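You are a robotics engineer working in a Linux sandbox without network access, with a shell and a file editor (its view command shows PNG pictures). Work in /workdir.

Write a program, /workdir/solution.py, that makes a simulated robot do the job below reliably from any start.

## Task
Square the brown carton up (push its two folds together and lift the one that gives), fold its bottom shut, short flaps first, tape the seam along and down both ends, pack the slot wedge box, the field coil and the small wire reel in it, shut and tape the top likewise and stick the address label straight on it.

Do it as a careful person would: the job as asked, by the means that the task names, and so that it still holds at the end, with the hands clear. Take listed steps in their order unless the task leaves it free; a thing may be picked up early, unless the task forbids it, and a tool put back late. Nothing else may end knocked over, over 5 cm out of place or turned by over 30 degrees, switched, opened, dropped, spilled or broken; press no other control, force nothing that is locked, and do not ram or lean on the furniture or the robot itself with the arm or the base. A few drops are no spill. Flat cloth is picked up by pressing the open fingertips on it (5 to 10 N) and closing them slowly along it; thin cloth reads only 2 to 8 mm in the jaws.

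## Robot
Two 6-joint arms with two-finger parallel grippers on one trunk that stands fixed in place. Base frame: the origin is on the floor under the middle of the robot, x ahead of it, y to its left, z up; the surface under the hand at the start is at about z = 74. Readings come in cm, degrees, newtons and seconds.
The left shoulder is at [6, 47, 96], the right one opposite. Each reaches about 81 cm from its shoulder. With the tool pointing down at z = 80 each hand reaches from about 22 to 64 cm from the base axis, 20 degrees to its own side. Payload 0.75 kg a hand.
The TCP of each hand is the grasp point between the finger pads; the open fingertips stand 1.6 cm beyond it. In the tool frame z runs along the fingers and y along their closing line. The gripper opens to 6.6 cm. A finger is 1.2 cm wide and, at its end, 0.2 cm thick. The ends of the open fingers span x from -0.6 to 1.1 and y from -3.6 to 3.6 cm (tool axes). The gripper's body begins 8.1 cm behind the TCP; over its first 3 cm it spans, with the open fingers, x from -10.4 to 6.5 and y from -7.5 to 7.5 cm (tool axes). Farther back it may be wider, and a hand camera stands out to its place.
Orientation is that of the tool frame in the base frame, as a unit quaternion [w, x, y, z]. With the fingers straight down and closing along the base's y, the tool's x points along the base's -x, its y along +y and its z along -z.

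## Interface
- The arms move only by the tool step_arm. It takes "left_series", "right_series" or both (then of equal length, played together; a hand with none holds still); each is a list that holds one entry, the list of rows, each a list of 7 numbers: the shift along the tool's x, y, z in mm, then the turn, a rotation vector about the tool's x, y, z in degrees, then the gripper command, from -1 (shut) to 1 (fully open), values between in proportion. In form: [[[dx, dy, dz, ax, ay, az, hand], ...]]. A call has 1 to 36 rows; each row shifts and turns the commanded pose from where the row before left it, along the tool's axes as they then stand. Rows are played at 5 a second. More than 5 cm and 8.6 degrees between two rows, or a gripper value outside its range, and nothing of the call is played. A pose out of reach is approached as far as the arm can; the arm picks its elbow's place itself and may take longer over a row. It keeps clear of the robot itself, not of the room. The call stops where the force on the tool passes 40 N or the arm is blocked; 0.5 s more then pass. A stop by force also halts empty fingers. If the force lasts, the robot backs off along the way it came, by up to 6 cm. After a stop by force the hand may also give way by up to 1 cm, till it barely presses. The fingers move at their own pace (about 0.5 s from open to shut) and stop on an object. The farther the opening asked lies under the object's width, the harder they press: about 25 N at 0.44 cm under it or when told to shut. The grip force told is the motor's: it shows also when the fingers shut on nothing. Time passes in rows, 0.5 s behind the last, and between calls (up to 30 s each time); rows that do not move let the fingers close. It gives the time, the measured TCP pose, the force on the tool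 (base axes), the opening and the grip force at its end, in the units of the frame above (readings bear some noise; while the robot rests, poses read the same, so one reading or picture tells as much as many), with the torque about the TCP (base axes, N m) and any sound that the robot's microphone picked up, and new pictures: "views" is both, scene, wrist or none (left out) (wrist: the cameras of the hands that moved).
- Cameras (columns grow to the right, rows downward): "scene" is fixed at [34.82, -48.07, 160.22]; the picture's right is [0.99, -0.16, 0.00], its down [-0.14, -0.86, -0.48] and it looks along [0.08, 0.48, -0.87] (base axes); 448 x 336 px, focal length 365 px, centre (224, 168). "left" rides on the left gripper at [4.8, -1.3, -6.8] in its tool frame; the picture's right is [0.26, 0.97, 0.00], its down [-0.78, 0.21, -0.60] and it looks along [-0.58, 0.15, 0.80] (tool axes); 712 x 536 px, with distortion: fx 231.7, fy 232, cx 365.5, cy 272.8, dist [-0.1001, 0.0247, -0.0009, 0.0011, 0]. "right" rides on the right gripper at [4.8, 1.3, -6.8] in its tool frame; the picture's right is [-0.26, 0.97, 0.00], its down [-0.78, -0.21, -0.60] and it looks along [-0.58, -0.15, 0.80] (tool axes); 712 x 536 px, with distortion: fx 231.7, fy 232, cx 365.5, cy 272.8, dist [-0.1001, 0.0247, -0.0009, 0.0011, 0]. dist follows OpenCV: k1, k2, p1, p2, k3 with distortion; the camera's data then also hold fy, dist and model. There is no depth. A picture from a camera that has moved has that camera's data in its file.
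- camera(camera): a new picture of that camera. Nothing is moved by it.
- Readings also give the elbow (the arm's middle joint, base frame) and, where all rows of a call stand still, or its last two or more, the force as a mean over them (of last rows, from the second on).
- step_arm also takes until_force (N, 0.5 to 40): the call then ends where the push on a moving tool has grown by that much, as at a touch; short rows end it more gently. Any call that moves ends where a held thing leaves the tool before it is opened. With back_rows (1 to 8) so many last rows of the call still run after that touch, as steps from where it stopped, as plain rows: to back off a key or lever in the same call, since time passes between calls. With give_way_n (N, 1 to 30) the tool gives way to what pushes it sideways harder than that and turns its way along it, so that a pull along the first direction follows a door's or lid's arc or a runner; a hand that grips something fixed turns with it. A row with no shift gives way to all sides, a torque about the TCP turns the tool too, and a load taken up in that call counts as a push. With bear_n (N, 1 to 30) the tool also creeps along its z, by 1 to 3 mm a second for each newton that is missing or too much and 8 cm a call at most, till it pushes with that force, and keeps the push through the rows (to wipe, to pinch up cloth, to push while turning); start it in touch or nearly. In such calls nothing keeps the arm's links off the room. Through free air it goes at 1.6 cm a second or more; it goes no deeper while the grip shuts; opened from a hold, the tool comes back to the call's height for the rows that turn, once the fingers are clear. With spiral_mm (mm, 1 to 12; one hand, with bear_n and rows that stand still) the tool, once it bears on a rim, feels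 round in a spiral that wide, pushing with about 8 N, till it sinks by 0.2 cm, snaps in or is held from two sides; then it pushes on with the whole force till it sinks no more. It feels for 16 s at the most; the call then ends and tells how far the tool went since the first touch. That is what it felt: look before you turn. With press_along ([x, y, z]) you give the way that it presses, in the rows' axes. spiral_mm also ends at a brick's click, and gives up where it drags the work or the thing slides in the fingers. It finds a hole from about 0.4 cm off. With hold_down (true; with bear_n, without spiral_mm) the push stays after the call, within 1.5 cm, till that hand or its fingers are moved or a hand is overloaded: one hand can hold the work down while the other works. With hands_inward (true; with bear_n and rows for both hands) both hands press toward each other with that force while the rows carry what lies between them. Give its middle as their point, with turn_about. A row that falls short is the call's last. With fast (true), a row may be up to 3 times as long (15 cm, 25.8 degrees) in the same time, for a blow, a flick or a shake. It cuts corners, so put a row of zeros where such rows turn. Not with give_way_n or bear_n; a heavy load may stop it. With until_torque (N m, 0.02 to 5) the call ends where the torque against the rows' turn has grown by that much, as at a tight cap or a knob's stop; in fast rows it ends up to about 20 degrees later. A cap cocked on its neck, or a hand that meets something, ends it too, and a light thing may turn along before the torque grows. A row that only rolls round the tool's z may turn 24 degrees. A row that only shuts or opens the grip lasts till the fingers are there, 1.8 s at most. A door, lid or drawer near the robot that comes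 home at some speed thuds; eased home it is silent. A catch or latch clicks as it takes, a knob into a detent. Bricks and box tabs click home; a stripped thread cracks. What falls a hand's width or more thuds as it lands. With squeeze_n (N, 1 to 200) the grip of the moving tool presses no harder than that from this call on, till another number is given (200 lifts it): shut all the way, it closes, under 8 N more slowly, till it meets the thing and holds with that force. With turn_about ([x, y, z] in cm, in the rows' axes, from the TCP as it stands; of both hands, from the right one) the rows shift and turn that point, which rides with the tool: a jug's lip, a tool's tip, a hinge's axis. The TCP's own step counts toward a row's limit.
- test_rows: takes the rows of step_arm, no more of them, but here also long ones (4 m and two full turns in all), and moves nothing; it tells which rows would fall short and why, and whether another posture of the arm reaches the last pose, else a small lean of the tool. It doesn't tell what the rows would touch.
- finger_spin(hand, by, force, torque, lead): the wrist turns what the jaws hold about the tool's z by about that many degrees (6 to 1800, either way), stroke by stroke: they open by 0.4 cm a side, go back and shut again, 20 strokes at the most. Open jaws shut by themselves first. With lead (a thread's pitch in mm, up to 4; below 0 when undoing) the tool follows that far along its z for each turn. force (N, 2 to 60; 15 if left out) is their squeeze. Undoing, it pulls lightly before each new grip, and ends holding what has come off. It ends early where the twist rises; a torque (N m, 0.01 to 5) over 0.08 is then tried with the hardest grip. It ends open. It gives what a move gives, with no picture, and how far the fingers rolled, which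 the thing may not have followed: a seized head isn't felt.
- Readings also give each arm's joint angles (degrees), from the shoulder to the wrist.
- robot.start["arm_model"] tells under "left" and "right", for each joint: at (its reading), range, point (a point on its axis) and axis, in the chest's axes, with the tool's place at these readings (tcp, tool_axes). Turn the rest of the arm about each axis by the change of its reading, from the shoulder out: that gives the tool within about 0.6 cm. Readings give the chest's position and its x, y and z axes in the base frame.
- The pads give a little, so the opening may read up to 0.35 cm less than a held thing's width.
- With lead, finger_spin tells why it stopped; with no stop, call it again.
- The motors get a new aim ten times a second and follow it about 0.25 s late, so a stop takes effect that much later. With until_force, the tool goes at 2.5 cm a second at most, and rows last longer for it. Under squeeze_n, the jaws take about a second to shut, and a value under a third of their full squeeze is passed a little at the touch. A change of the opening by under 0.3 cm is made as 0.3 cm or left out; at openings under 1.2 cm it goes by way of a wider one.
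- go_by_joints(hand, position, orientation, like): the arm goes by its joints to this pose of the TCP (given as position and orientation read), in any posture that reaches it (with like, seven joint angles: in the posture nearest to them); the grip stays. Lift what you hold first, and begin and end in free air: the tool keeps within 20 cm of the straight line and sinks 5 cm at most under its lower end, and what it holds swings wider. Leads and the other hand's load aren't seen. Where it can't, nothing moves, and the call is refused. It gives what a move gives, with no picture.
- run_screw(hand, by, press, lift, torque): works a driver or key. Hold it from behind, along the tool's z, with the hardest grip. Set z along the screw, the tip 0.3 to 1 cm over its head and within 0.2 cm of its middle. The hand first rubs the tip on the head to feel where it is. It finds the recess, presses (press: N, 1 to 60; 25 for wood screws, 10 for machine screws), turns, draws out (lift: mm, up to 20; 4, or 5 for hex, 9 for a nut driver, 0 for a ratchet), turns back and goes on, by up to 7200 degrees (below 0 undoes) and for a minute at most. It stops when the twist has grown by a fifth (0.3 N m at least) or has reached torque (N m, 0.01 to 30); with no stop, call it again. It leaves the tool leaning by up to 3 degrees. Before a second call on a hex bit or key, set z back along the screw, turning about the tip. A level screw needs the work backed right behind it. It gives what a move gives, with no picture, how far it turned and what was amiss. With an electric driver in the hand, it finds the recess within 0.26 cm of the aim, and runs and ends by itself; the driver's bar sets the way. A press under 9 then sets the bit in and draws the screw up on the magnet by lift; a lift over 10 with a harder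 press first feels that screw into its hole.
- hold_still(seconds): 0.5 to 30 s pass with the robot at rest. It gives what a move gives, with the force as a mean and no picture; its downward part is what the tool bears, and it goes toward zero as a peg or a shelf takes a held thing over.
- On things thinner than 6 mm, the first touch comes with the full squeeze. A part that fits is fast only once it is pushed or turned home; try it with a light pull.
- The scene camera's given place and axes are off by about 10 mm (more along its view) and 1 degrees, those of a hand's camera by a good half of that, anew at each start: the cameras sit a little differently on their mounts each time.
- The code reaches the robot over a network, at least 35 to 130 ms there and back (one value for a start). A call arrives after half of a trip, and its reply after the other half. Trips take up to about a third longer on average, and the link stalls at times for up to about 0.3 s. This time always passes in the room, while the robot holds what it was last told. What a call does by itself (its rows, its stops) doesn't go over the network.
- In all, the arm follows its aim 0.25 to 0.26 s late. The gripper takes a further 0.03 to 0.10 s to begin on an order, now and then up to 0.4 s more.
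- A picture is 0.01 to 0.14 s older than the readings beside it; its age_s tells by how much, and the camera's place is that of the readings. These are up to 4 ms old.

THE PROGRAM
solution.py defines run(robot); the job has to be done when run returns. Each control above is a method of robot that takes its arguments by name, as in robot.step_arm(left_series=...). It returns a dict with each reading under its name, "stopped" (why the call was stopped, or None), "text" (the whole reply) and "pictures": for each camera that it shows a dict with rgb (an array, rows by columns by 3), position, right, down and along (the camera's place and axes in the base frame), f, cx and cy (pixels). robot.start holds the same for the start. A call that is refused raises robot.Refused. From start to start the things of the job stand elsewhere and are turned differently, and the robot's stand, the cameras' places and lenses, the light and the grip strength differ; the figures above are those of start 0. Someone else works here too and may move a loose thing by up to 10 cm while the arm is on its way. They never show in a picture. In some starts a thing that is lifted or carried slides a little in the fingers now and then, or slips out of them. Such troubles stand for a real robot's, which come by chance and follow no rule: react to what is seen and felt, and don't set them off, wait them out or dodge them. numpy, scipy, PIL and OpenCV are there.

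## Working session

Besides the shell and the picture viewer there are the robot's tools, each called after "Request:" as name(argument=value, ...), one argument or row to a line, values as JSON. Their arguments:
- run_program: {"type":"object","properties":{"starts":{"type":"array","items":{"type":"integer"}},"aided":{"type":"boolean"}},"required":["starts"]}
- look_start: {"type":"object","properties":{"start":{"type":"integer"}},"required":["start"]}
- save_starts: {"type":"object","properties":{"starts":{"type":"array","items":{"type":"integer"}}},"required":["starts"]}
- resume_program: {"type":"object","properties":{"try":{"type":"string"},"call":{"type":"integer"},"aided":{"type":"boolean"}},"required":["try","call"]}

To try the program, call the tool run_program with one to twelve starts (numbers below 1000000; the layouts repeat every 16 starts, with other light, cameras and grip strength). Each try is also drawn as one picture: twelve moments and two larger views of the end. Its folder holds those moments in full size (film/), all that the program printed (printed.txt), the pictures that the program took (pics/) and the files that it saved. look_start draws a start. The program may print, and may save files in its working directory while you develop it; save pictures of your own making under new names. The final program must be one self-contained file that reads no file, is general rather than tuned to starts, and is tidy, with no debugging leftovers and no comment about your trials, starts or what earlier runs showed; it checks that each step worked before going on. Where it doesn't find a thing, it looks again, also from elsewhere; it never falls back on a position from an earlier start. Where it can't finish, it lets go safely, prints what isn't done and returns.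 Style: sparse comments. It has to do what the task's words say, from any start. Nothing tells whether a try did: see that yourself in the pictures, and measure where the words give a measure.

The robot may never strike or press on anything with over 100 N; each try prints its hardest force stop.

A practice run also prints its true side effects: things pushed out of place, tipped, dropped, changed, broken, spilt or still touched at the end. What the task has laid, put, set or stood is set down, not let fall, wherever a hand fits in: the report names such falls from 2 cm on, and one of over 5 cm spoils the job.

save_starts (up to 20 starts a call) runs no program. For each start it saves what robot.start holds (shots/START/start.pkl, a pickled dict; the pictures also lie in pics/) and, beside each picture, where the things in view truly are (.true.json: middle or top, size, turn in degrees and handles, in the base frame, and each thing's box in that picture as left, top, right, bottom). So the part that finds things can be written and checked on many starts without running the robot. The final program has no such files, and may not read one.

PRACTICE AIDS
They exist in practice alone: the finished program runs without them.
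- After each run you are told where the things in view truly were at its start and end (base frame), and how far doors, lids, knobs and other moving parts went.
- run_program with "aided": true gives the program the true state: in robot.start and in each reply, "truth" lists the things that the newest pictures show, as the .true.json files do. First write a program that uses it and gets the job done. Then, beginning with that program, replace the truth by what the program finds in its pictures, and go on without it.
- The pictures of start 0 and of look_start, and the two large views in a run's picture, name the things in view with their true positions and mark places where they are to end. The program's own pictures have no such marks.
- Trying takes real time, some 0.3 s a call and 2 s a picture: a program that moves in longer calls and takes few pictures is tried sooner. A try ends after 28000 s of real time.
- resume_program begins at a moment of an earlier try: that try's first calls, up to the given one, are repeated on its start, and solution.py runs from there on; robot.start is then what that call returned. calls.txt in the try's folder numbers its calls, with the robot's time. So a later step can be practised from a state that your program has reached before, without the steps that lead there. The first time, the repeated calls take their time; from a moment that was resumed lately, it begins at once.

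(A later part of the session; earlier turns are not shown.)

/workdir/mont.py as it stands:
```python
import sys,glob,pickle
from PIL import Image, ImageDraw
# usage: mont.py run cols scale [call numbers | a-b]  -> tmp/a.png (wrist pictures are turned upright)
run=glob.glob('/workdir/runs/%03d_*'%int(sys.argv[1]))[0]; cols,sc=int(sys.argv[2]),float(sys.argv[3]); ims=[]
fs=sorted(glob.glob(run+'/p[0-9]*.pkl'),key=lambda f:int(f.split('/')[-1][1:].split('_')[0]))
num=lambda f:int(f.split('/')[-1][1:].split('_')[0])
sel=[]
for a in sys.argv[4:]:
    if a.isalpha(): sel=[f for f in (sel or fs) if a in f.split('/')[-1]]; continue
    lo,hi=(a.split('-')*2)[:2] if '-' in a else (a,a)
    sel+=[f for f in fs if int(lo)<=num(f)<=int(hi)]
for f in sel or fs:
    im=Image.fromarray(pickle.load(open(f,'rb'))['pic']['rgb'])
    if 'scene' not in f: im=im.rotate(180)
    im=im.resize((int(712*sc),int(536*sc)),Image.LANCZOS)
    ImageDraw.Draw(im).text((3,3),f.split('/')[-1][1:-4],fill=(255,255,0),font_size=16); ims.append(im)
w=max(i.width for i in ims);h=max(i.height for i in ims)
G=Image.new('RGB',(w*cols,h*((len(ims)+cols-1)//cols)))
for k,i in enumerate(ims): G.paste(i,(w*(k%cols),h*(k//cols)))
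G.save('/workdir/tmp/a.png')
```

View /workdir/tmp/a.png

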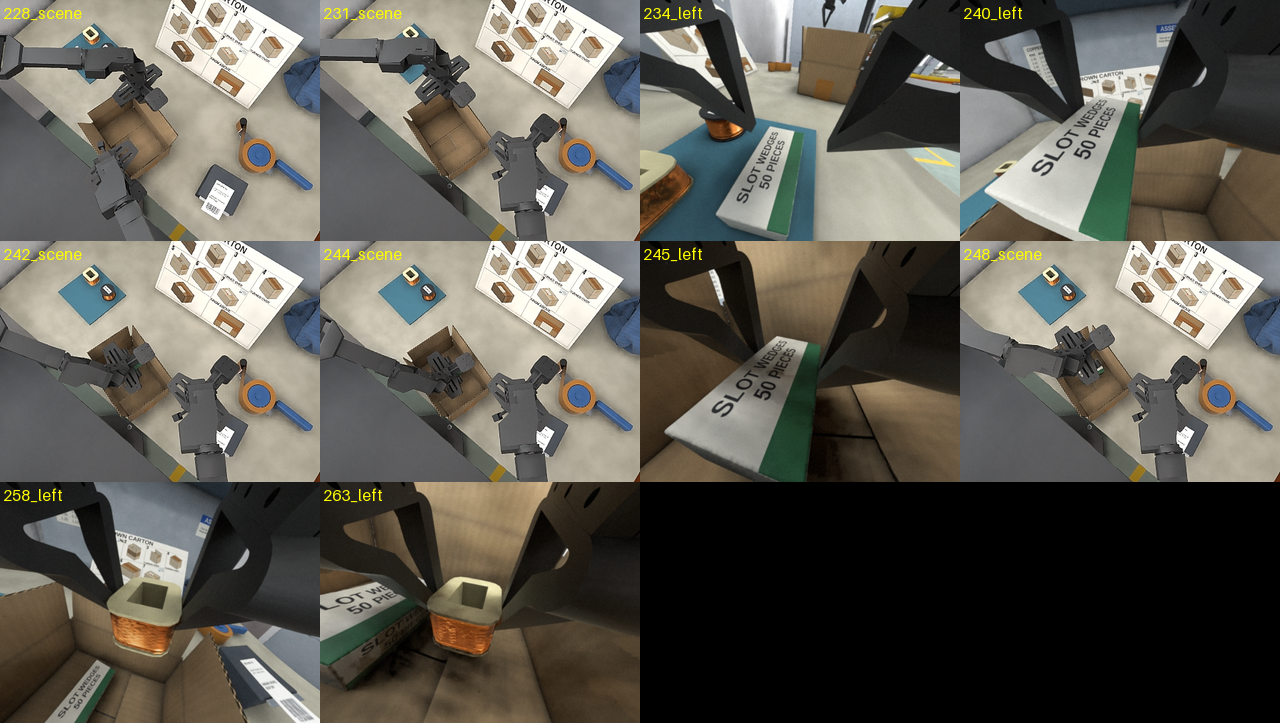

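```bash
cd /workdir && ls && cp exp.py e061.py && cat core.py
```

```text
__pycache__
core.py
dev.py
dry.py
e040.py
e041.py
e043.py
e045.py
e046.py
e047.py
e048.py
e050.py
e058.py
e059.py
e060.py
exp.py
lib.py
mont.py
pics
pr.sh
runs
shots
solution.py
start0
tmp
import numpy as np
import cv2
from scipy.spatial.transform import Rotation

HANDS = ("left", "right")
X, Y, Z = np.eye(3)
DOWN = np.diag([-1.0, 1.0, -1.0])


class Failed(Exception):
    pass


# ---------------------------------------------------------------- geometry

def vec(*a):
    return np.array(a, float)


def unit(v):
    v = np.asarray(v, float)
    return v / np.linalg.norm(v)


def rot(axis, degrees):
    return Rotation.from_rotvec(unit(axis) * degrees, degrees=True).as_matrix()


def rotvec(R):
    return Rotation.from_matrix(R).as_rotvec(degrees=True)


def from_rotvec(v):
    return Rotation.from_rotvec(v, degrees=True).as_matrix()


def heading(v):
    return np.degrees(np.arctan2(v[1], v[0]))


def wrap(a, period=360.0):
    return (a + period / 2) % period - period / 2


def tool(z, y):
    """Tool axes with the fingers along z, closing as nearly as possible along y."""
    z = unit(z)
    y = unit(y - z * np.dot(y, z))
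    return np.column_stack([np.cross(y, z), y, z])


class Pose:
    """A place and axes; for a hand also the force it is to push with there."""

    def __init__(self, p=(0, 0, 0), R=np.eye(3), push=(0, 0, 0)):
        self.p, self.R, self.push = np.array(p, float), np.array(R, float), np.array(push, float)

    def pushing(self, force):
        return Pose(self.p, self.R, force)

    def __matmul__(self, o):
        if isinstance(o, Pose):
            return Pose(self.p + self.R @ o.p, self.R @ o.R)
        return self.p + np.asarray(o, float) @ self.R.T

    def __add__(self, shift):
        return Pose(self.p + shift, self.R, self.push)

    def __sub__(self, shift):
        return Pose(self.p - shift, self.R, self.push)

    def inv(self):
        return Pose(-self.R.T @ self.p, self.R.T)

    def back(self, cm):
        return self + self.R[:, 2] * -cm

    def turned(self, axis, degrees, about=None):
        about = self.p if about is None else about
        Q = rot(axis, degrees)
        return Pose(about + Q @ (self.p - about), Q @ self.R, self.push)

    def toward(self, o, t):
        return Pose(self.p + t * (o.p - self.p), self.R @ from_rotvec(t * rotvec(self.R.T @ o.R)),
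                    self.push + t * (o.push - self.push))

    def gap(self, o):
        return np.linalg.norm(o.p - self.p), np.linalg.norm(rotvec(self.R.T @ o.R))


# ---------------------------------------------------------------- arms

UPPER, UPPER_BEND, FORE, HAND_LEN = 30.59, 11.2, 30.0, 20.0
LIMITS = np.array([[-175, 175], [-104, 70], [2, 178], [-175, 175], [-105, 126], [-175, 175]], float)


def side(hand):
    return 1 if hand == "left" else -1


def shoulder(hand):
    return vec(6, 47 * side(hand), 96)


def joints_for(hand, pose, near=None):
    """Joint angles that reach the pose: those next to `near`, else with the wrist bent the usual way."""
    s = -side(hand)
    w = pose.p - HAND_LEN * pose.R[:, 2] - shoulder(hand)
    d = np.linalg.norm(w)
    if d > UPPER + FORE - 0.05:
        return None
    az = heading(w)
    slope = np.degrees(np.arctan2(np.hypot(w[0], w[1]), w[2]))
    a = np.degrees(np.arccos(np.clip((UPPER ** 2 + d * d - FORE ** 2) / (2 * UPPER * d), -1, 1)))
    b = np.degrees(np.arccos(np.clip((FORE ** 2 + d * d - UPPER ** 2) / (2 * FORE * d), -1, 1)))
    q2 = slope - a - UPPER_BEND
    M = (rot(Z, az) @ rot(Y, slope + b)).T @ pose.R
    bend = np.degrees(np.arccos(np.clip(M[2, 2], -1, 1)))
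    r1, r2 = heading(M[:, 2]), np.degrees(np.arctan2(M[2, 1], -M[2, 0]))
    both = [vec(s * az, q2, slope + b - q2, wrap(s * r1 + k), m * bend, wrap(s * r2 + k))
            for k, m in ((0, 1), (180, -1))]
    if near is None:
        return both[0]
    for q in both:
        q[[3, 5]] = near[[3, 5]] + wrap(q[[3, 5]] - near[[3, 5]])
    return min(both, key=lambda q: np.abs(q - near)[3:].sum())


def arm_frames(hand, q):
    """Tool pose, and each joint's axis and a point on it."""
    s = -side(hand)
    R1 = rot(Z, s * q[0])
    elbow = shoulder(hand) + UPPER * (R1 @ rot(Y, q[1] + UPPER_BEND))[:, 2]
    R3 = R1 @ rot(Y, q[1] + q[2])
    wrist = elbow + FORE * R3[:, 2]
    R5 = R3 @ rot(Z, s * q[3]) @ rot(Y, q[4])
    axes = np.array([s * Z, R1[:, 1], R1[:, 1], s * R3[:, 2], R5[:, 1], s * R5[:, 2]])
    points = np.array([shoulder(hand), shoulder(hand), elbow, wrist, wrist, wrist])
    return Pose(wrist + HAND_LEN * R5[:, 2], R5 @ rot(Z, s * q[5])), axes, points


def joint_room(q):
    return -99.0 if q is None else float(np.minimum(q - LIMITS[:, 0], LIMITS[:, 1] - q).min())


def swing(hand, q0, goal):
    """Poses from the joints q0 to the goal: the TCP goes straight while the wrist joints turn evenly."""
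    q1 = joints_for(hand, goal)
    if joint_room(q1) < 0:
        raise Failed(f"the {hand} hand cannot reach {np.round(goal.p)}")
    p0, way = arm_frames(hand, q0)[0].p, []
    for t in np.linspace(0, 1, 13)[1:-1]:
        q = q0 + t * (q1 - q0)
        for _ in range(6):
            pose, axes, points = arm_frames(hand, q)
            J = np.radians(np.cross(axes[:3], pose.p - points[:3]).T)
            q[:3] += np.linalg.solve(J.T @ J + 0.003 * np.eye(3), J.T @ (p0 + t * (goal.p - p0) - pose.p))
            q[2] = max(q[2], 22)
        way.append(arm_frames(hand, q)[0])
    return way + [goal]


def grip_for(width):
    return float(np.clip(width / 3.3 - 1, -1, 1))


TIP = vec(0, 0, 1.6)
STICTION = vec(0.17, 0.62, 0.45, 0.17, 0.15, 0.13)
SAG = vec(0, 0.020, 0.023, 0.04, 0.035, 0.03)
GIVE = vec(0.787, 0.2, 0.2, 0.743, 0.35, 1.5) / 100


def command_for(hand, q, drift, push=(0, 0, 0), load=None):
    """The pose to ask for so that the soft joints, moving the ways in `drift`, come to rest at q."""
    pose, axes, points = arm_frames(hand, q)
    lever = np.einsum("ij,ij->i", axes, np.cross(pose @ vec(-1.5, 0, -11) - points, -Z))
    torque = np.einsum("ij,ij->i", axes, np.cross(pose @ (TIP if load is None else load[2]) - points, push))
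    if load is not None:
        torque += np.einsum("ij,ij->i", axes, np.cross(pose @ load[1] - points, load[0] * Z))
    return arm_frames(hand, q + STICTION * drift - SAG * lever + GIVE * torque)[0]


class Rig:
    """Turns wanted poses (aim) into rows, making up for the joints' sag and friction."""

    def __init__(self, robot):
        self.robot = robot
        self.last = robot.start
        self.grip = {h: 1.0 for h in HANDS}
        self.drift = {h: np.zeros(6) for h in HANDS}
        self.load = {h: None for h in HANDS}
        self.aim = {h: self.at(h) for h in HANDS}
        self.asked = {h: command_for(h, self.joints(h), 0) for h in HANDS}

    def at(self, hand):
        w, x, y, z = self.last[hand + "_orientation"]
        return Pose(self.last[hand + "_position"], Rotation.from_quat([x, y, z, w]).as_matrix())

    def joints(self, hand):
        return np.delete(np.array(self.last[hand + "_joint angles"], float), 2)

    def width(self, hand):
        return self.last[hand + "_gripper_width"]

    def force(self, hand):
        return np.array(self.last[hand + "_wrist_force"], float)

    def lag(self, hand):
        return self.aim[hand].p - self.at(hand).p

    def call(self, name, **kw):
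        self.last = getattr(self.robot, name)(**kw)
        return self.last

    def move(self, speed=12.0, spin=32.0, rest=0, **kw):
        """Play waypoints (left=..., right=...): each a Pose, a grip value or (Pose, grip)."""
        ways = {h: kw.pop(h) for h in HANDS if h in kw}
        ways = {h: w if isinstance(w, list) else [w] for h, w in ways.items() if w is not None}
        now = {h: (self.aim[h], self.grip[h]) for h in ways}
        steps = {h: [] for h in ways}
        for i in range(max(map(len, ways.values()))):
            goal, n = {}, 1
            for h, w in ways.items():
                item = w[min(i, len(w) - 1)]
                if isinstance(item, Pose):
                    item = (item, now[h][1])
                elif not isinstance(item, tuple):
                    item = (now[h][0], item)
                goal[h] = item
                cm, deg = now[h][0].gap(item[0])
                newtons = np.linalg.norm(item[0].push - now[h][0].push)
                n = max(n, int(np.ceil(max(cm * 5 / speed, deg * 5 / spin, newtons / 5) - 1e-6)))
            for h in ways:
                steps[h] += [(now[h][0].toward(goal[h][0], (k + 1) / n), goal[h][1]) for k in range(n)]
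            now = goal
        rows = {h: self.compensate(h, steps[h] + [now[h]] * rest) for h in ways}
        total = len(next(iter(rows.values())))
        size = int(np.ceil(total / np.ceil(total / 36)))
        for i in range(0, total, size):
            if not self.play({h: r[i:i + size] for h, r in rows.items()}, **kw):
                return False
        return True

    def compensate(self, hand, steps):
        q = joints_for(hand, self.aim[hand], self.joints(hand))
        q = self.joints(hand) if q is None else q
        drift, asked, out = self.drift[hand], self.asked[hand], []
        for pose, grip in steps:
            new = joints_for(hand, pose, q)
            if joint_room(new) < 0:
                raise Failed(f"the {hand} hand cannot reach {np.round(pose.p)}")
            drift = np.clip(drift + (new - q) / 0.12, -1, 1)
            q, want = new, command_for(hand, new, drift, pose.push, self.load[hand])
            cm, deg = asked.gap(want)
            asked = asked.toward(want, 1 / max(1, cm / 4.95, deg / 8.5))
            out.append((asked, grip, pose, drift))
        return out

    def play(self, rows, **kw):
        for h, chunk in rows.items():
            poses = [self.asked[h]] + [row[0] for row in chunk]
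            shifts = [a.inv() @ b for a, b in zip(poses, poses[1:])]
            kw[h + "_series"] = [[[float(v) for v in (*(10 * d.p), *rotvec(d.R), row[1])]
                                  for d, row in zip(shifts, chunk)]]
        reply = self.call("step_arm", views="none", **kw)
        cut = bool(reply["stopped"]) or "commanded pose" in reply["text"] or "out of reach" in reply["text"]
        for h, chunk in rows.items():
            self.asked[h], self.grip[h], self.aim[h], self.drift[h] = chunk[-1]
            if cut:
                self.aim[h] = self.at(h)
                self.asked[h] = command_for(h, self.joints(h), self.drift[h], load=self.load[h])
        return not cut

    def learn(self, *hands, gain=0.8):
        """In free air: take what is left of the error into the idea of the commanded pose."""
        for h in hands:
            q = joints_for(h, self.at(h), self.joints(h))
            if q is not None:
                self.asked[h] = self.asked[h].toward(command_for(h, q, self.drift[h], load=self.load[h]), gain)
                self.aim[h] = self.at(h)

    def go(self, tol=None, **kw):
        """A move through free air; with tol, repeated until the readings are that near the goal."""
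        hands = [h for h in HANDS if kw.get(h) is not None]
        done = self.move(**kw)
        goals = {h: self.aim[h] for h in hands}
        self.learn(*hands)
        for _ in range(3 if tol and done else 0):
            off = {h: g for h, g in goals.items()
                   if self.at(h).gap(g)[0] > tol or self.at(h).gap(g)[1] > 5 * tol}
            if not off:
                break
            self.move(**off)
            self.learn(*off)
        return done

    def travel(self, grip=None, **kw):
        """A free move that may turn the hands far."""
        for h in HANDS:
            if kw.get(h) is not None:
                way = swing(h, joints_for(h, self.aim[h], self.joints(h)), kw[h])
                kw[h] = [(pose, self.grip[h] if grip is None else grip) for pose in way]
        return self.go(**{"speed": 20, "spin": 38, **kw})

    def picture(self, camera):
        return View(self.robot.camera(camera=camera)["pictures"][camera])


# ---------------------------------------------------------------- cameras

class View:
    """One picture with its lens and place."""

    def __init__(self, pic):
        self.rgb = np.asarray(pic["rgb"])
        U, _, V = np.linalg.svd(np.column_stack([pic["right"], pic["down"], pic["along"]]))
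        self.pose = Pose(pic["position"], U @ V)
        self.K = np.array([[pic["f"], 0, pic["cx"]], [0, pic.get("fy", pic["f"]), pic["cy"]], [0, 0, 1.0]])
        self.dist = np.array(pic.get("dist", np.zeros(5)), float)

    def project(self, points):
        c = self.pose.inv() @ points
        depth = np.maximum(c[..., 2], 1e-3)
        x, y = c[..., 0] / depth, c[..., 1] / depth
        k1, k2, p1, p2, k3 = self.dist
        r = np.minimum(x * x + y * y, 9.0)
        s = 1 + r * (k1 + r * (k2 + r * k3))
        xd = x * s + 2 * p1 * x * y + p2 * (r + 2 * x * x)
        yd = y * s + p1 * (r + 2 * y * y) + 2 * p2 * x * y
        return np.stack([self.K[0, 2] + self.K[0, 0] * xd, self.K[1, 2] + self.K[1, 1] * yd], -1)

    def rays(self, pixels):
        pixels = np.asarray(pixels, float)
        xy = cv2.undistortPointsIter(pixels.reshape(-1, 1, 2), self.K, self.dist, None, None,
                                     (cv2.TERM_CRITERIA_COUNT, 25, 0)).reshape(-1, 2)
        d = np.column_stack([xy, np.ones(len(xy))]) @ self.pose.R.T
        return (d / np.linalg.norm(d, axis=1, keepdims=True)).reshape(pixels.shape[:-1] + (3,))

    def on_level(self, pixels, z):
        d = self.rays(pixels)
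        return self.pose.p + d * ((z - self.pose.p[2]) / d[..., 2:])

    def sample(self, points, image=None):
        uv = np.clip(self.project(points), -1e4, 1e4).astype(np.float32)
        return cv2.remap(self.rgb if image is None else image, uv[..., 0], uv[..., 1], cv2.INTER_LINEAR)
```

```bash
cd /workdir && cat lib.py && cat dev.py && cat dry.py
```

```text
from dev import *
def tipat(p,R,off=(0,0,1.6)): return Pose(p-R@vec(*off),R)
def flat(spy):
    t=spy.truth['brown carton']; c=vec(*t['centre']); c[2]=74; return Pose(c,rot(Z,t['yaw']))
def pointing(z,cam):
    z=unit(z); return tool(z,np.cross(z,cam))
def clamp(c,yaw,lean,out,F=0,incl=45):
    """c middle between the fingertips; long axis e = y turned by yaw; lean<0: hands toward the robot"""
    Q=rot(Z,yaw)@rot(Y,lean); e=Q[:,1]; d=-Q[:,2]; a=np.radians(incl)
    return {h:tipat(c+side(h)*(10.8+out)*e,pointing(-side(h)*e*np.cos(a)+d*np.sin(a),-d)).pushing(-side(h)*F*e) for h in HANDS}
def both(*steps): return {h:[s[h] for s in steps] for h in HANDS}
def qs(h,P,near=None):
    q=joints_for(h,P,near); return None if q is None else np.round(q)
def pinch2(c,yaw,roll,depth=1.3,beta=35,up=2.0,half=10.35):
    """c = middle of the tube; roll 0 = lying, bottom toward the robot; 90 = bottom up"""
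    Q=Pose(c,rot(Z,yaw)@rot(Y,roll)); R=pointing(rot(Y,beta)@X,-Z)
    return {h:Q@Pose((-12.2+depth,side(h)*half,up),R) for h in HANDS}
ROLLER=vec(14.15,-5.05,0)
def gun_grip(gamma,at=-7.0,cam=1):
    """tool pose in the gun frame (a nose, b, c up)"""
    z=rot(Y,-gamma)@-Z
    return Pose((at,-1.67,0),pointing(z,-cam*X))
def gun_pose(p,e,tilt):
    """gun frame with the roller centre at p, travelling along e, handle tilted forward"""
    a=-(Z*np.cos(np.radians(tilt))+e*np.sin(np.radians(tilt))); c=np.cross(Z,e); R=np.column_stack([a,np.cross(c,a),c])
    return Pose(p-R@ROLLER,R)
def frame(c,phi):
    """box frame: x = travel e, y = toward the right hand (-n), z up"""
    return Pose(c,rot(Z,phi))
def box_now(spy):
    T=spy.truth; l,r=vec(*T['left wall']['centre']),vec(*T['right wall']['centre']); c=(l+r)/2; c[2]=0
    return frame(c,heading(l-r)%360)
def hand_R(h,lean_e=0,lean_n=0,across=True,flip=False):
    """in the box frame: hand leaning toward +x by lean_e, toward its own side by lean_n"""
    R=tool(-Z,(-Y if across else side(h)*-X)*(-1 if flip else 1))
    return rot(X,side(h)*lean_n)@rot(Y,lean_e)@R
DRY='dry' in sys.argv[0]
def gunsay(g,spy,B=None):
    t=spy.fresh.get('blue tape gun')
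    if t is None: print('   gun unseen'); return
    print('   gun',{k:t[k] for k in ('centre','yaw','tilt','handles') if k in t}, err(g,'right'), g.last['right_wrist_torque'])
    if B is not None:
        G=g.at('right')@GRIP.inv(); print('   read: centre',f1(G.p),'handle',f1(G@vec(-9.4,-1.67,0)),'roller in box',f1(B.inv()@(G@ROLLER)))
GRIP=gun_grip(45,-6,-1)
def true_roller(g,spy):
    t=spy.fresh.get('blue tape gun')
    if t is None: return None
    G=g.at('right')@GRIP.inv(); c=vec(*t['centre']); a=G.R@vec(-9.4,-1.67,0); b=vec(*t['handles'][0])-c
    w=np.cross(unit(a),unit(b)); R=from_rotvec(np.degrees(w))@G.R
    return c+R@ROLLER
def gunsay(g,spy,B):
    p=true_roller(g,spy); G=g.at('right')@GRIP.inv()
    print('      roller read',f1(B.inv()@(G@ROLLER)),'true',p is not None and f1(B.inv()@p),np.round(g.joints('right')),np.array(g.last['right_wrist_torque'])*10)
CAM={'left':Pose((4.8,-1.3,-6.8),np.column_stack([unit((.26,.97,0)),unit((-.78,.21,-.6)),unit((-.58,.15,.8))])),
     'right':Pose((4.8,1.3,-6.8),np.column_stack([unit((-.26,.97,0)),unit((-.78,-.21,-.6)),unit((-.58,-.15,.8))]))}
def seeing(h,eye,target,up=Z,off=8):
    """tool pose with the camera at eye looking at target, camera side toward up"""
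    d=unit(vec(*target)-vec(*eye)); y=unit(np.cross(d,up)); x=np.cross(y,d)
    R=np.column_stack([x,y,d])@rot(Y,off)
    return Pose(vec(*eye)-R@CAM[h].p,R)
def margin(h,P):
    d=60.59-np.linalg.norm(P.p-20*P.R[:,2]-shoulder(h)); q=joints_for(h,P)
    if q is None: return d
    return min(d,joint_room(q)/4,(q[4]-10)/3,(q[1]+15)/3)
def arc(B,h,top,ang,r=5.2,out=0,e=0,lean=35):
    a=np.radians(ang); F=4*min(1,ang/30)+(3 if ang>85 else 0)
    n=vec(0,side(h)*np.cos(a),-np.sin(a)); p=vec(e,-side(h)*(7.4-r*np.sin(a)),top-.2+r*np.cos(a))-(.6+out)*n
    return (B@tipat(p,hand_R(h,0,lean,across=False,flip=h=='left'))).pushing(B.R@n*F)
def gunat(B,x,z,tilt,y=0): return gun_pose(B@vec(x,y,z),B.R[:,0],tilt)@GRIP
GUNLOAD=(4.5,GRIP.inv()@vec(2,0,0),GRIP.inv()@ROLLER)
"""Development harness: logging, checkpoints."""
import sys, os, pickle, time, glob
sys.path.insert(0, '/workdir')
import numpy as np
from core import *
np.set_printoptions(precision=1, suppress=True, linewidth=200)
STD = ('stops so far','clock','left_','right_','chest','right joints','left joints')
def f1(v): return '[' + ' '.join('%.1f' % x for x in v) + ']'

class Spy:
    def __init__(s, robot, n0=0):
        s._r = robot; s.n = n0; s.start = robot.start; s.Refused = robot.Refused; s.rig = None; s.truth = {}
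        s.quiet = False; s.npic = 0; s.log = []
        s._truth(robot.start)
    def _truth(s, r):
        s.fresh = {t['name'].replace('brown carton ', ''): t for t in r.get('truth', [])}
        s.truth.update(s.fresh)
    def __getattr__(s, name):
        fn = getattr(s._r, name)
        def w(**kw):
            r = fn(**kw); s.n += 1
            s.reads = {**s.__dict__.get('reads', {}), **{k: v for k, v in r.items() if k not in ('pictures', 'text')}}
            if r.get('pictures'):
                s._truth(r)
                for c, p in r['pictures'].items():
                    pickle.dump(dict(pic=p, read=s.reads), open('p%03d_%s.pkl' % (s.n, c), 'wb'))
            hs = [h for h in HANDS if h + '_series' in kw or kw.get('hand') == h]
            extra = [l for l in r['text'].split('\n') if not l.startswith(STD)]
            out = '#%d %s t=%s' % (s.n, name.replace('step_arm', 'mv'), r.get('clock'))
            if name == 'camera': out += ' ' + kw['camera']; extra = []
            for h in hs:
                out += ' | %s%s F[%.0f %.0f %.0f] w%.1f' % (h[0].upper(), f1(r[h + '_position']), *r[h + '_wrist_force'], r[h + '_gripper_width'])
            extra = [e[:150] for e in extra if not e.startswith('pictures')]
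            if (not s.quiet and name != 'camera') or extra: print(out, *extra, flush=True)
            return r
        return w
    def angles(s):
        return ' '.join('%s=%.4g' % (''.join(w[0] if i else w[:2] for i, w in enumerate(k.split())), t['now']) for k, t in sorted(s.fresh.items()) if 'now' in t and abs(t['now']) > 2.5 and (abs(t['now'] - 90) > 2.7 or 'top' in k)) + ' | ' + ' '.join('%s %s yaw %.0f tilt %.0f' % (k[-6:], f1(t['centre']), t['yaw'], t['tilt']) for k, t in s.fresh.items() if k in ('brown carton', 'blue tape gun'))

def begin(robot, resume=None):
    """resume=(run folder prefix, checkpoint name)"""
    if resume is None:
        spy = Spy(robot); rig = Rig(spy); rig.mem = {}
    else:
        d = pickle.load(open(glob.glob('/workdir/runs/%s*/ck_%s.pkl' % resume)[0], 'rb'))
        spy = Spy(robot, d['n']); rig = Rig.__new__(Rig); rig.__dict__.update(d['rig']); rig.robot = spy
        rig.__dict__.setdefault('load',{h:None for h in HANDS})
        spy.truth = {**d['truth'], **spy.truth}
    return rig, spy

def ck(rig, name):
    d = {k: v for k, v in rig.__dict__.items() if k != 'robot'}
    d['last'] = {k: v for k, v in d['last'].items() if k != 'pictures'}
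    pickle.dump(dict(n=rig.robot.n, rig=d, truth=rig.robot.truth), open('ck_%s.pkl' % name, 'wb'))
    print('== checkpoint', name, 'call', rig.robot.n, flush=True)

def err(rig, h):
    a, m = rig.aim[h], rig.at(h)
    return '%s err %s %s q %s' % (h, f1(m.p - a.p), f1(rotvec(m.R @ a.R.T)), np.round(rig.joints(h)))

def look(rig, *cams):
    for c in cams or ('scene',): rig.picture(c)
    print('   #%d' % rig.robot.n, rig.robot.angles(), flush=True)

def loadpic(run, n):
    f = glob.glob('/workdir/runs/%03d_*/p%03d_*.pkl' % (run, n))[0]
    d = pickle.load(open(f, 'rb')); return View(d['pic']), d['read']
def readpose(r, h):
    w, x, y, z = r[h + '_orientation']; return Pose(r[h + '_position'], Rotation.from_quat([x, y, z, w]).as_matrix())
def plane(view, o, a, b, ra, rb, sc, gamma=1, step=2):
    """picture resampled on the plane o + a*s + b*t, with a grid"""
    S, T = np.meshgrid(np.arange(ra[0], ra[1], 1 / sc), np.arange(rb[0], rb[1], 1 / sc))
    im = view.sample(o + S[..., None] * a + T[..., None] * b)
    im = np.ascontiguousarray((255 * (im / 255.) ** gamma).astype(np.uint8))
    ov = im.copy()
    for s in range(int(np.ceil(ra[0] / step)) * step, int(ra[1]), step):
        x = int((s - ra[0]) * sc); cv2.line(ov, (x, 0), (x, 9999), (0, 255, 0), 1); cv2.putText(im, str(s), (x + 2, 12), 0, .4, (255, 255, 0))
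    for t in range(int(np.ceil(rb[0] / step)) * step, int(rb[1]), step):
        y = int((t - rb[0]) * sc); cv2.line(ov, (0, y), (9999, y), (0, 255, 0), 1); cv2.putText(im, str(t), (0, y - 2), 0, .4, (255, 255, 0))
    return np.where(ov.sum(2, keepdims=True) == 255, (im * .7 + ov * .3), im).astype(np.uint8)
def show(ims, cols=None, name='a'):
    cols = cols or len(ims); h = max(i.shape[0] for i in ims); w = max(i.shape[1] for i in ims)
    G = np.zeros((h * ((len(ims) + cols - 1) // cols), w * cols, 3), np.uint8)
    for k, i in enumerate(ims): G[h * (k // cols):h * (k // cols) + i.shape[0], w * (k % cols):w * (k % cols) + i.shape[1]] = i if i.ndim == 3 else i[..., None]
    cv2.imwrite('/workdir/tmp/%s.png' % name, G[..., ::-1])
def crops(run, items, sc=2, cols=None, gamma=1, flip=False):
    """items: (call, x0,y0,x1,y1) in the picture as mont.py shows it (wrist pictures turned by 180)"""
    ims = []
    for n, x0, y0, x1, y1 in items:
        v, r = loadpic(run, n); im = v.rgb[::-1, ::-1] if flip else v.rgb
        im = cv2.resize(np.ascontiguousarray(im[y0:y1, x0:x1]), None, fx=sc, fy=sc, interpolation=cv2.INTER_CUBIC)
        im = (255 * (im / 255.) ** gamma).astype(np.uint8)
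        cv2.putText(im, str(n), (4, 16), 0, .55, (255, 255, 0), 2); ims.append(im)
    show(ims, cols)
"""Offline dry run of exp.py on ideal kinematics: python3 dry.py START"""
import sys, os, json, pickle, io, contextlib, traceback
sys.path.insert(0,'/workdir')
import dev, core
from core import *
class Mock:
    class Refused(Exception): pass
    def __init__(s,i):
        s.start=pickle.load(open(f'/workdir/shots/{i}/start.pkl','rb')); T={}
        for c in ('scene','left','right'):
            for t in json.load(open(f'/workdir/shots/{i}/pics/000_{c}.true.json'))['things']: T[t['name']]=t
        s.start['truth']=list(T.values()); s.r=dict(s.start); s.r['text']=''; s.pics=s.r.pop('pictures'); s.n=0; s.rows=0
        s.load(s.start)
    def load(s,r):
        s.r.update({k:v for k,v in r.items() if k not in('pictures','text')}); s.P={};s.q={}
        for h in HANDS:
            w,x,y,z=r[h+'_orientation']; s.P[h]=Pose(r[h+'_position'],Rotation.from_quat([x,y,z,w]).as_matrix()); s.q[h]=np.delete(r[h+'_joint angles'],2)
    def out(s):
        s.n+=1; s.r['stopped']=None
        for h in HANDS:
            x,y,z,w=Rotation.from_matrix(s.P[h].R).as_quat(); s.r[h+'_position']=list(s.P[h].p); s.r[h+'_orientation']=[w,x,y,z]; s.r[h+'_joint angles']=list(np.insert(s.q[h],2,0))
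        return dict(s.r)
    def step_arm(s,**kw):
        for h in HANDS:
            worst=(99,); jump=0
            for row in kw.get(h+'_series',[[]])[0]:
                assert np.linalg.norm(row[:3])<=50.01 and np.linalg.norm(row[3:6])<=8.6
                s.P[h]=s.P[h]@Pose(vec(*row[:3])/10,from_rotvec(row[3:6])); q=joints_for(h,s.P[h],s.q[h]); m=joint_room(q)
                if m<worst[0]: worst=(m,s.P[h].p,q)
                if q is not None: jump=max(jump,abs(q-s.q[h]).max()); s.q[h]=q
                s.r[h+'_gripper_width']=3.3*(row[6]+1)
            if worst[0]<4 or jump>22 or s.q[h][1]<-12: print('DRY call',s.n+1,h,'room/pos/q',*worst,'jump %.0f'%jump,file=sys.stderr)
        s.rows+=max(len(kw.get(h+'_series',[[]])[0]) for h in HANDS)
        return s.out()
    def go_by_joints(s,hand,position,orientation,like=None):
        w,x,y,z=orientation; s.P[hand]=Pose(position,Rotation.from_quat([x,y,z,w]).as_matrix())
        q=joints_for(hand,s.P[hand],s.q[hand] if like is None else np.delete(like,2))
        if joint_room(q)<3: print('DRY jump',hand,q,file=sys.stderr)
        if q is not None: s.q[hand]=q
        return s.out()
    def hold_still(s,**kw): return s.out()
    def test_rows(s,**kw): return s.out()
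    def camera(s,camera): s.n+=1; return dict(text='',pictures={camera:s.pics[camera]},truth=s.start['truth'])
if __name__=='__main__':
    os.makedirs('/workdir/tmp/dry',exist_ok=True); os.chdir('/workdir/tmp/dry')
    core.STICTION*=0; core.SAG*=0
    m=Mock(int(sys.argv[1])); b=dev.begin
    def begin(robot,resume=None):
        g,spy=b(robot,resume)
        if resume:
            m.load(g.last); m.n=spy.n; m.P=dict(g.aim); g.asked=dict(g.aim); d=pickle.load(open(dev.glob.glob('/workdir/runs/%s*/ck_%s.pkl'%resume)[0],'rb'))
            spy.truth=d['truth']; m.start['truth']=list(d['truth'].values()); print('resume at call',spy.n,file=sys.stderr)
        return g,spy
    dev.begin=begin
    import exp
    with contextlib.redirect_stdout(io.StringIO() if len(sys.argv)<3 else sys.stdout): exp.run(m)
    print('dry ok: calls',m.n,'rows',m.rows)
```

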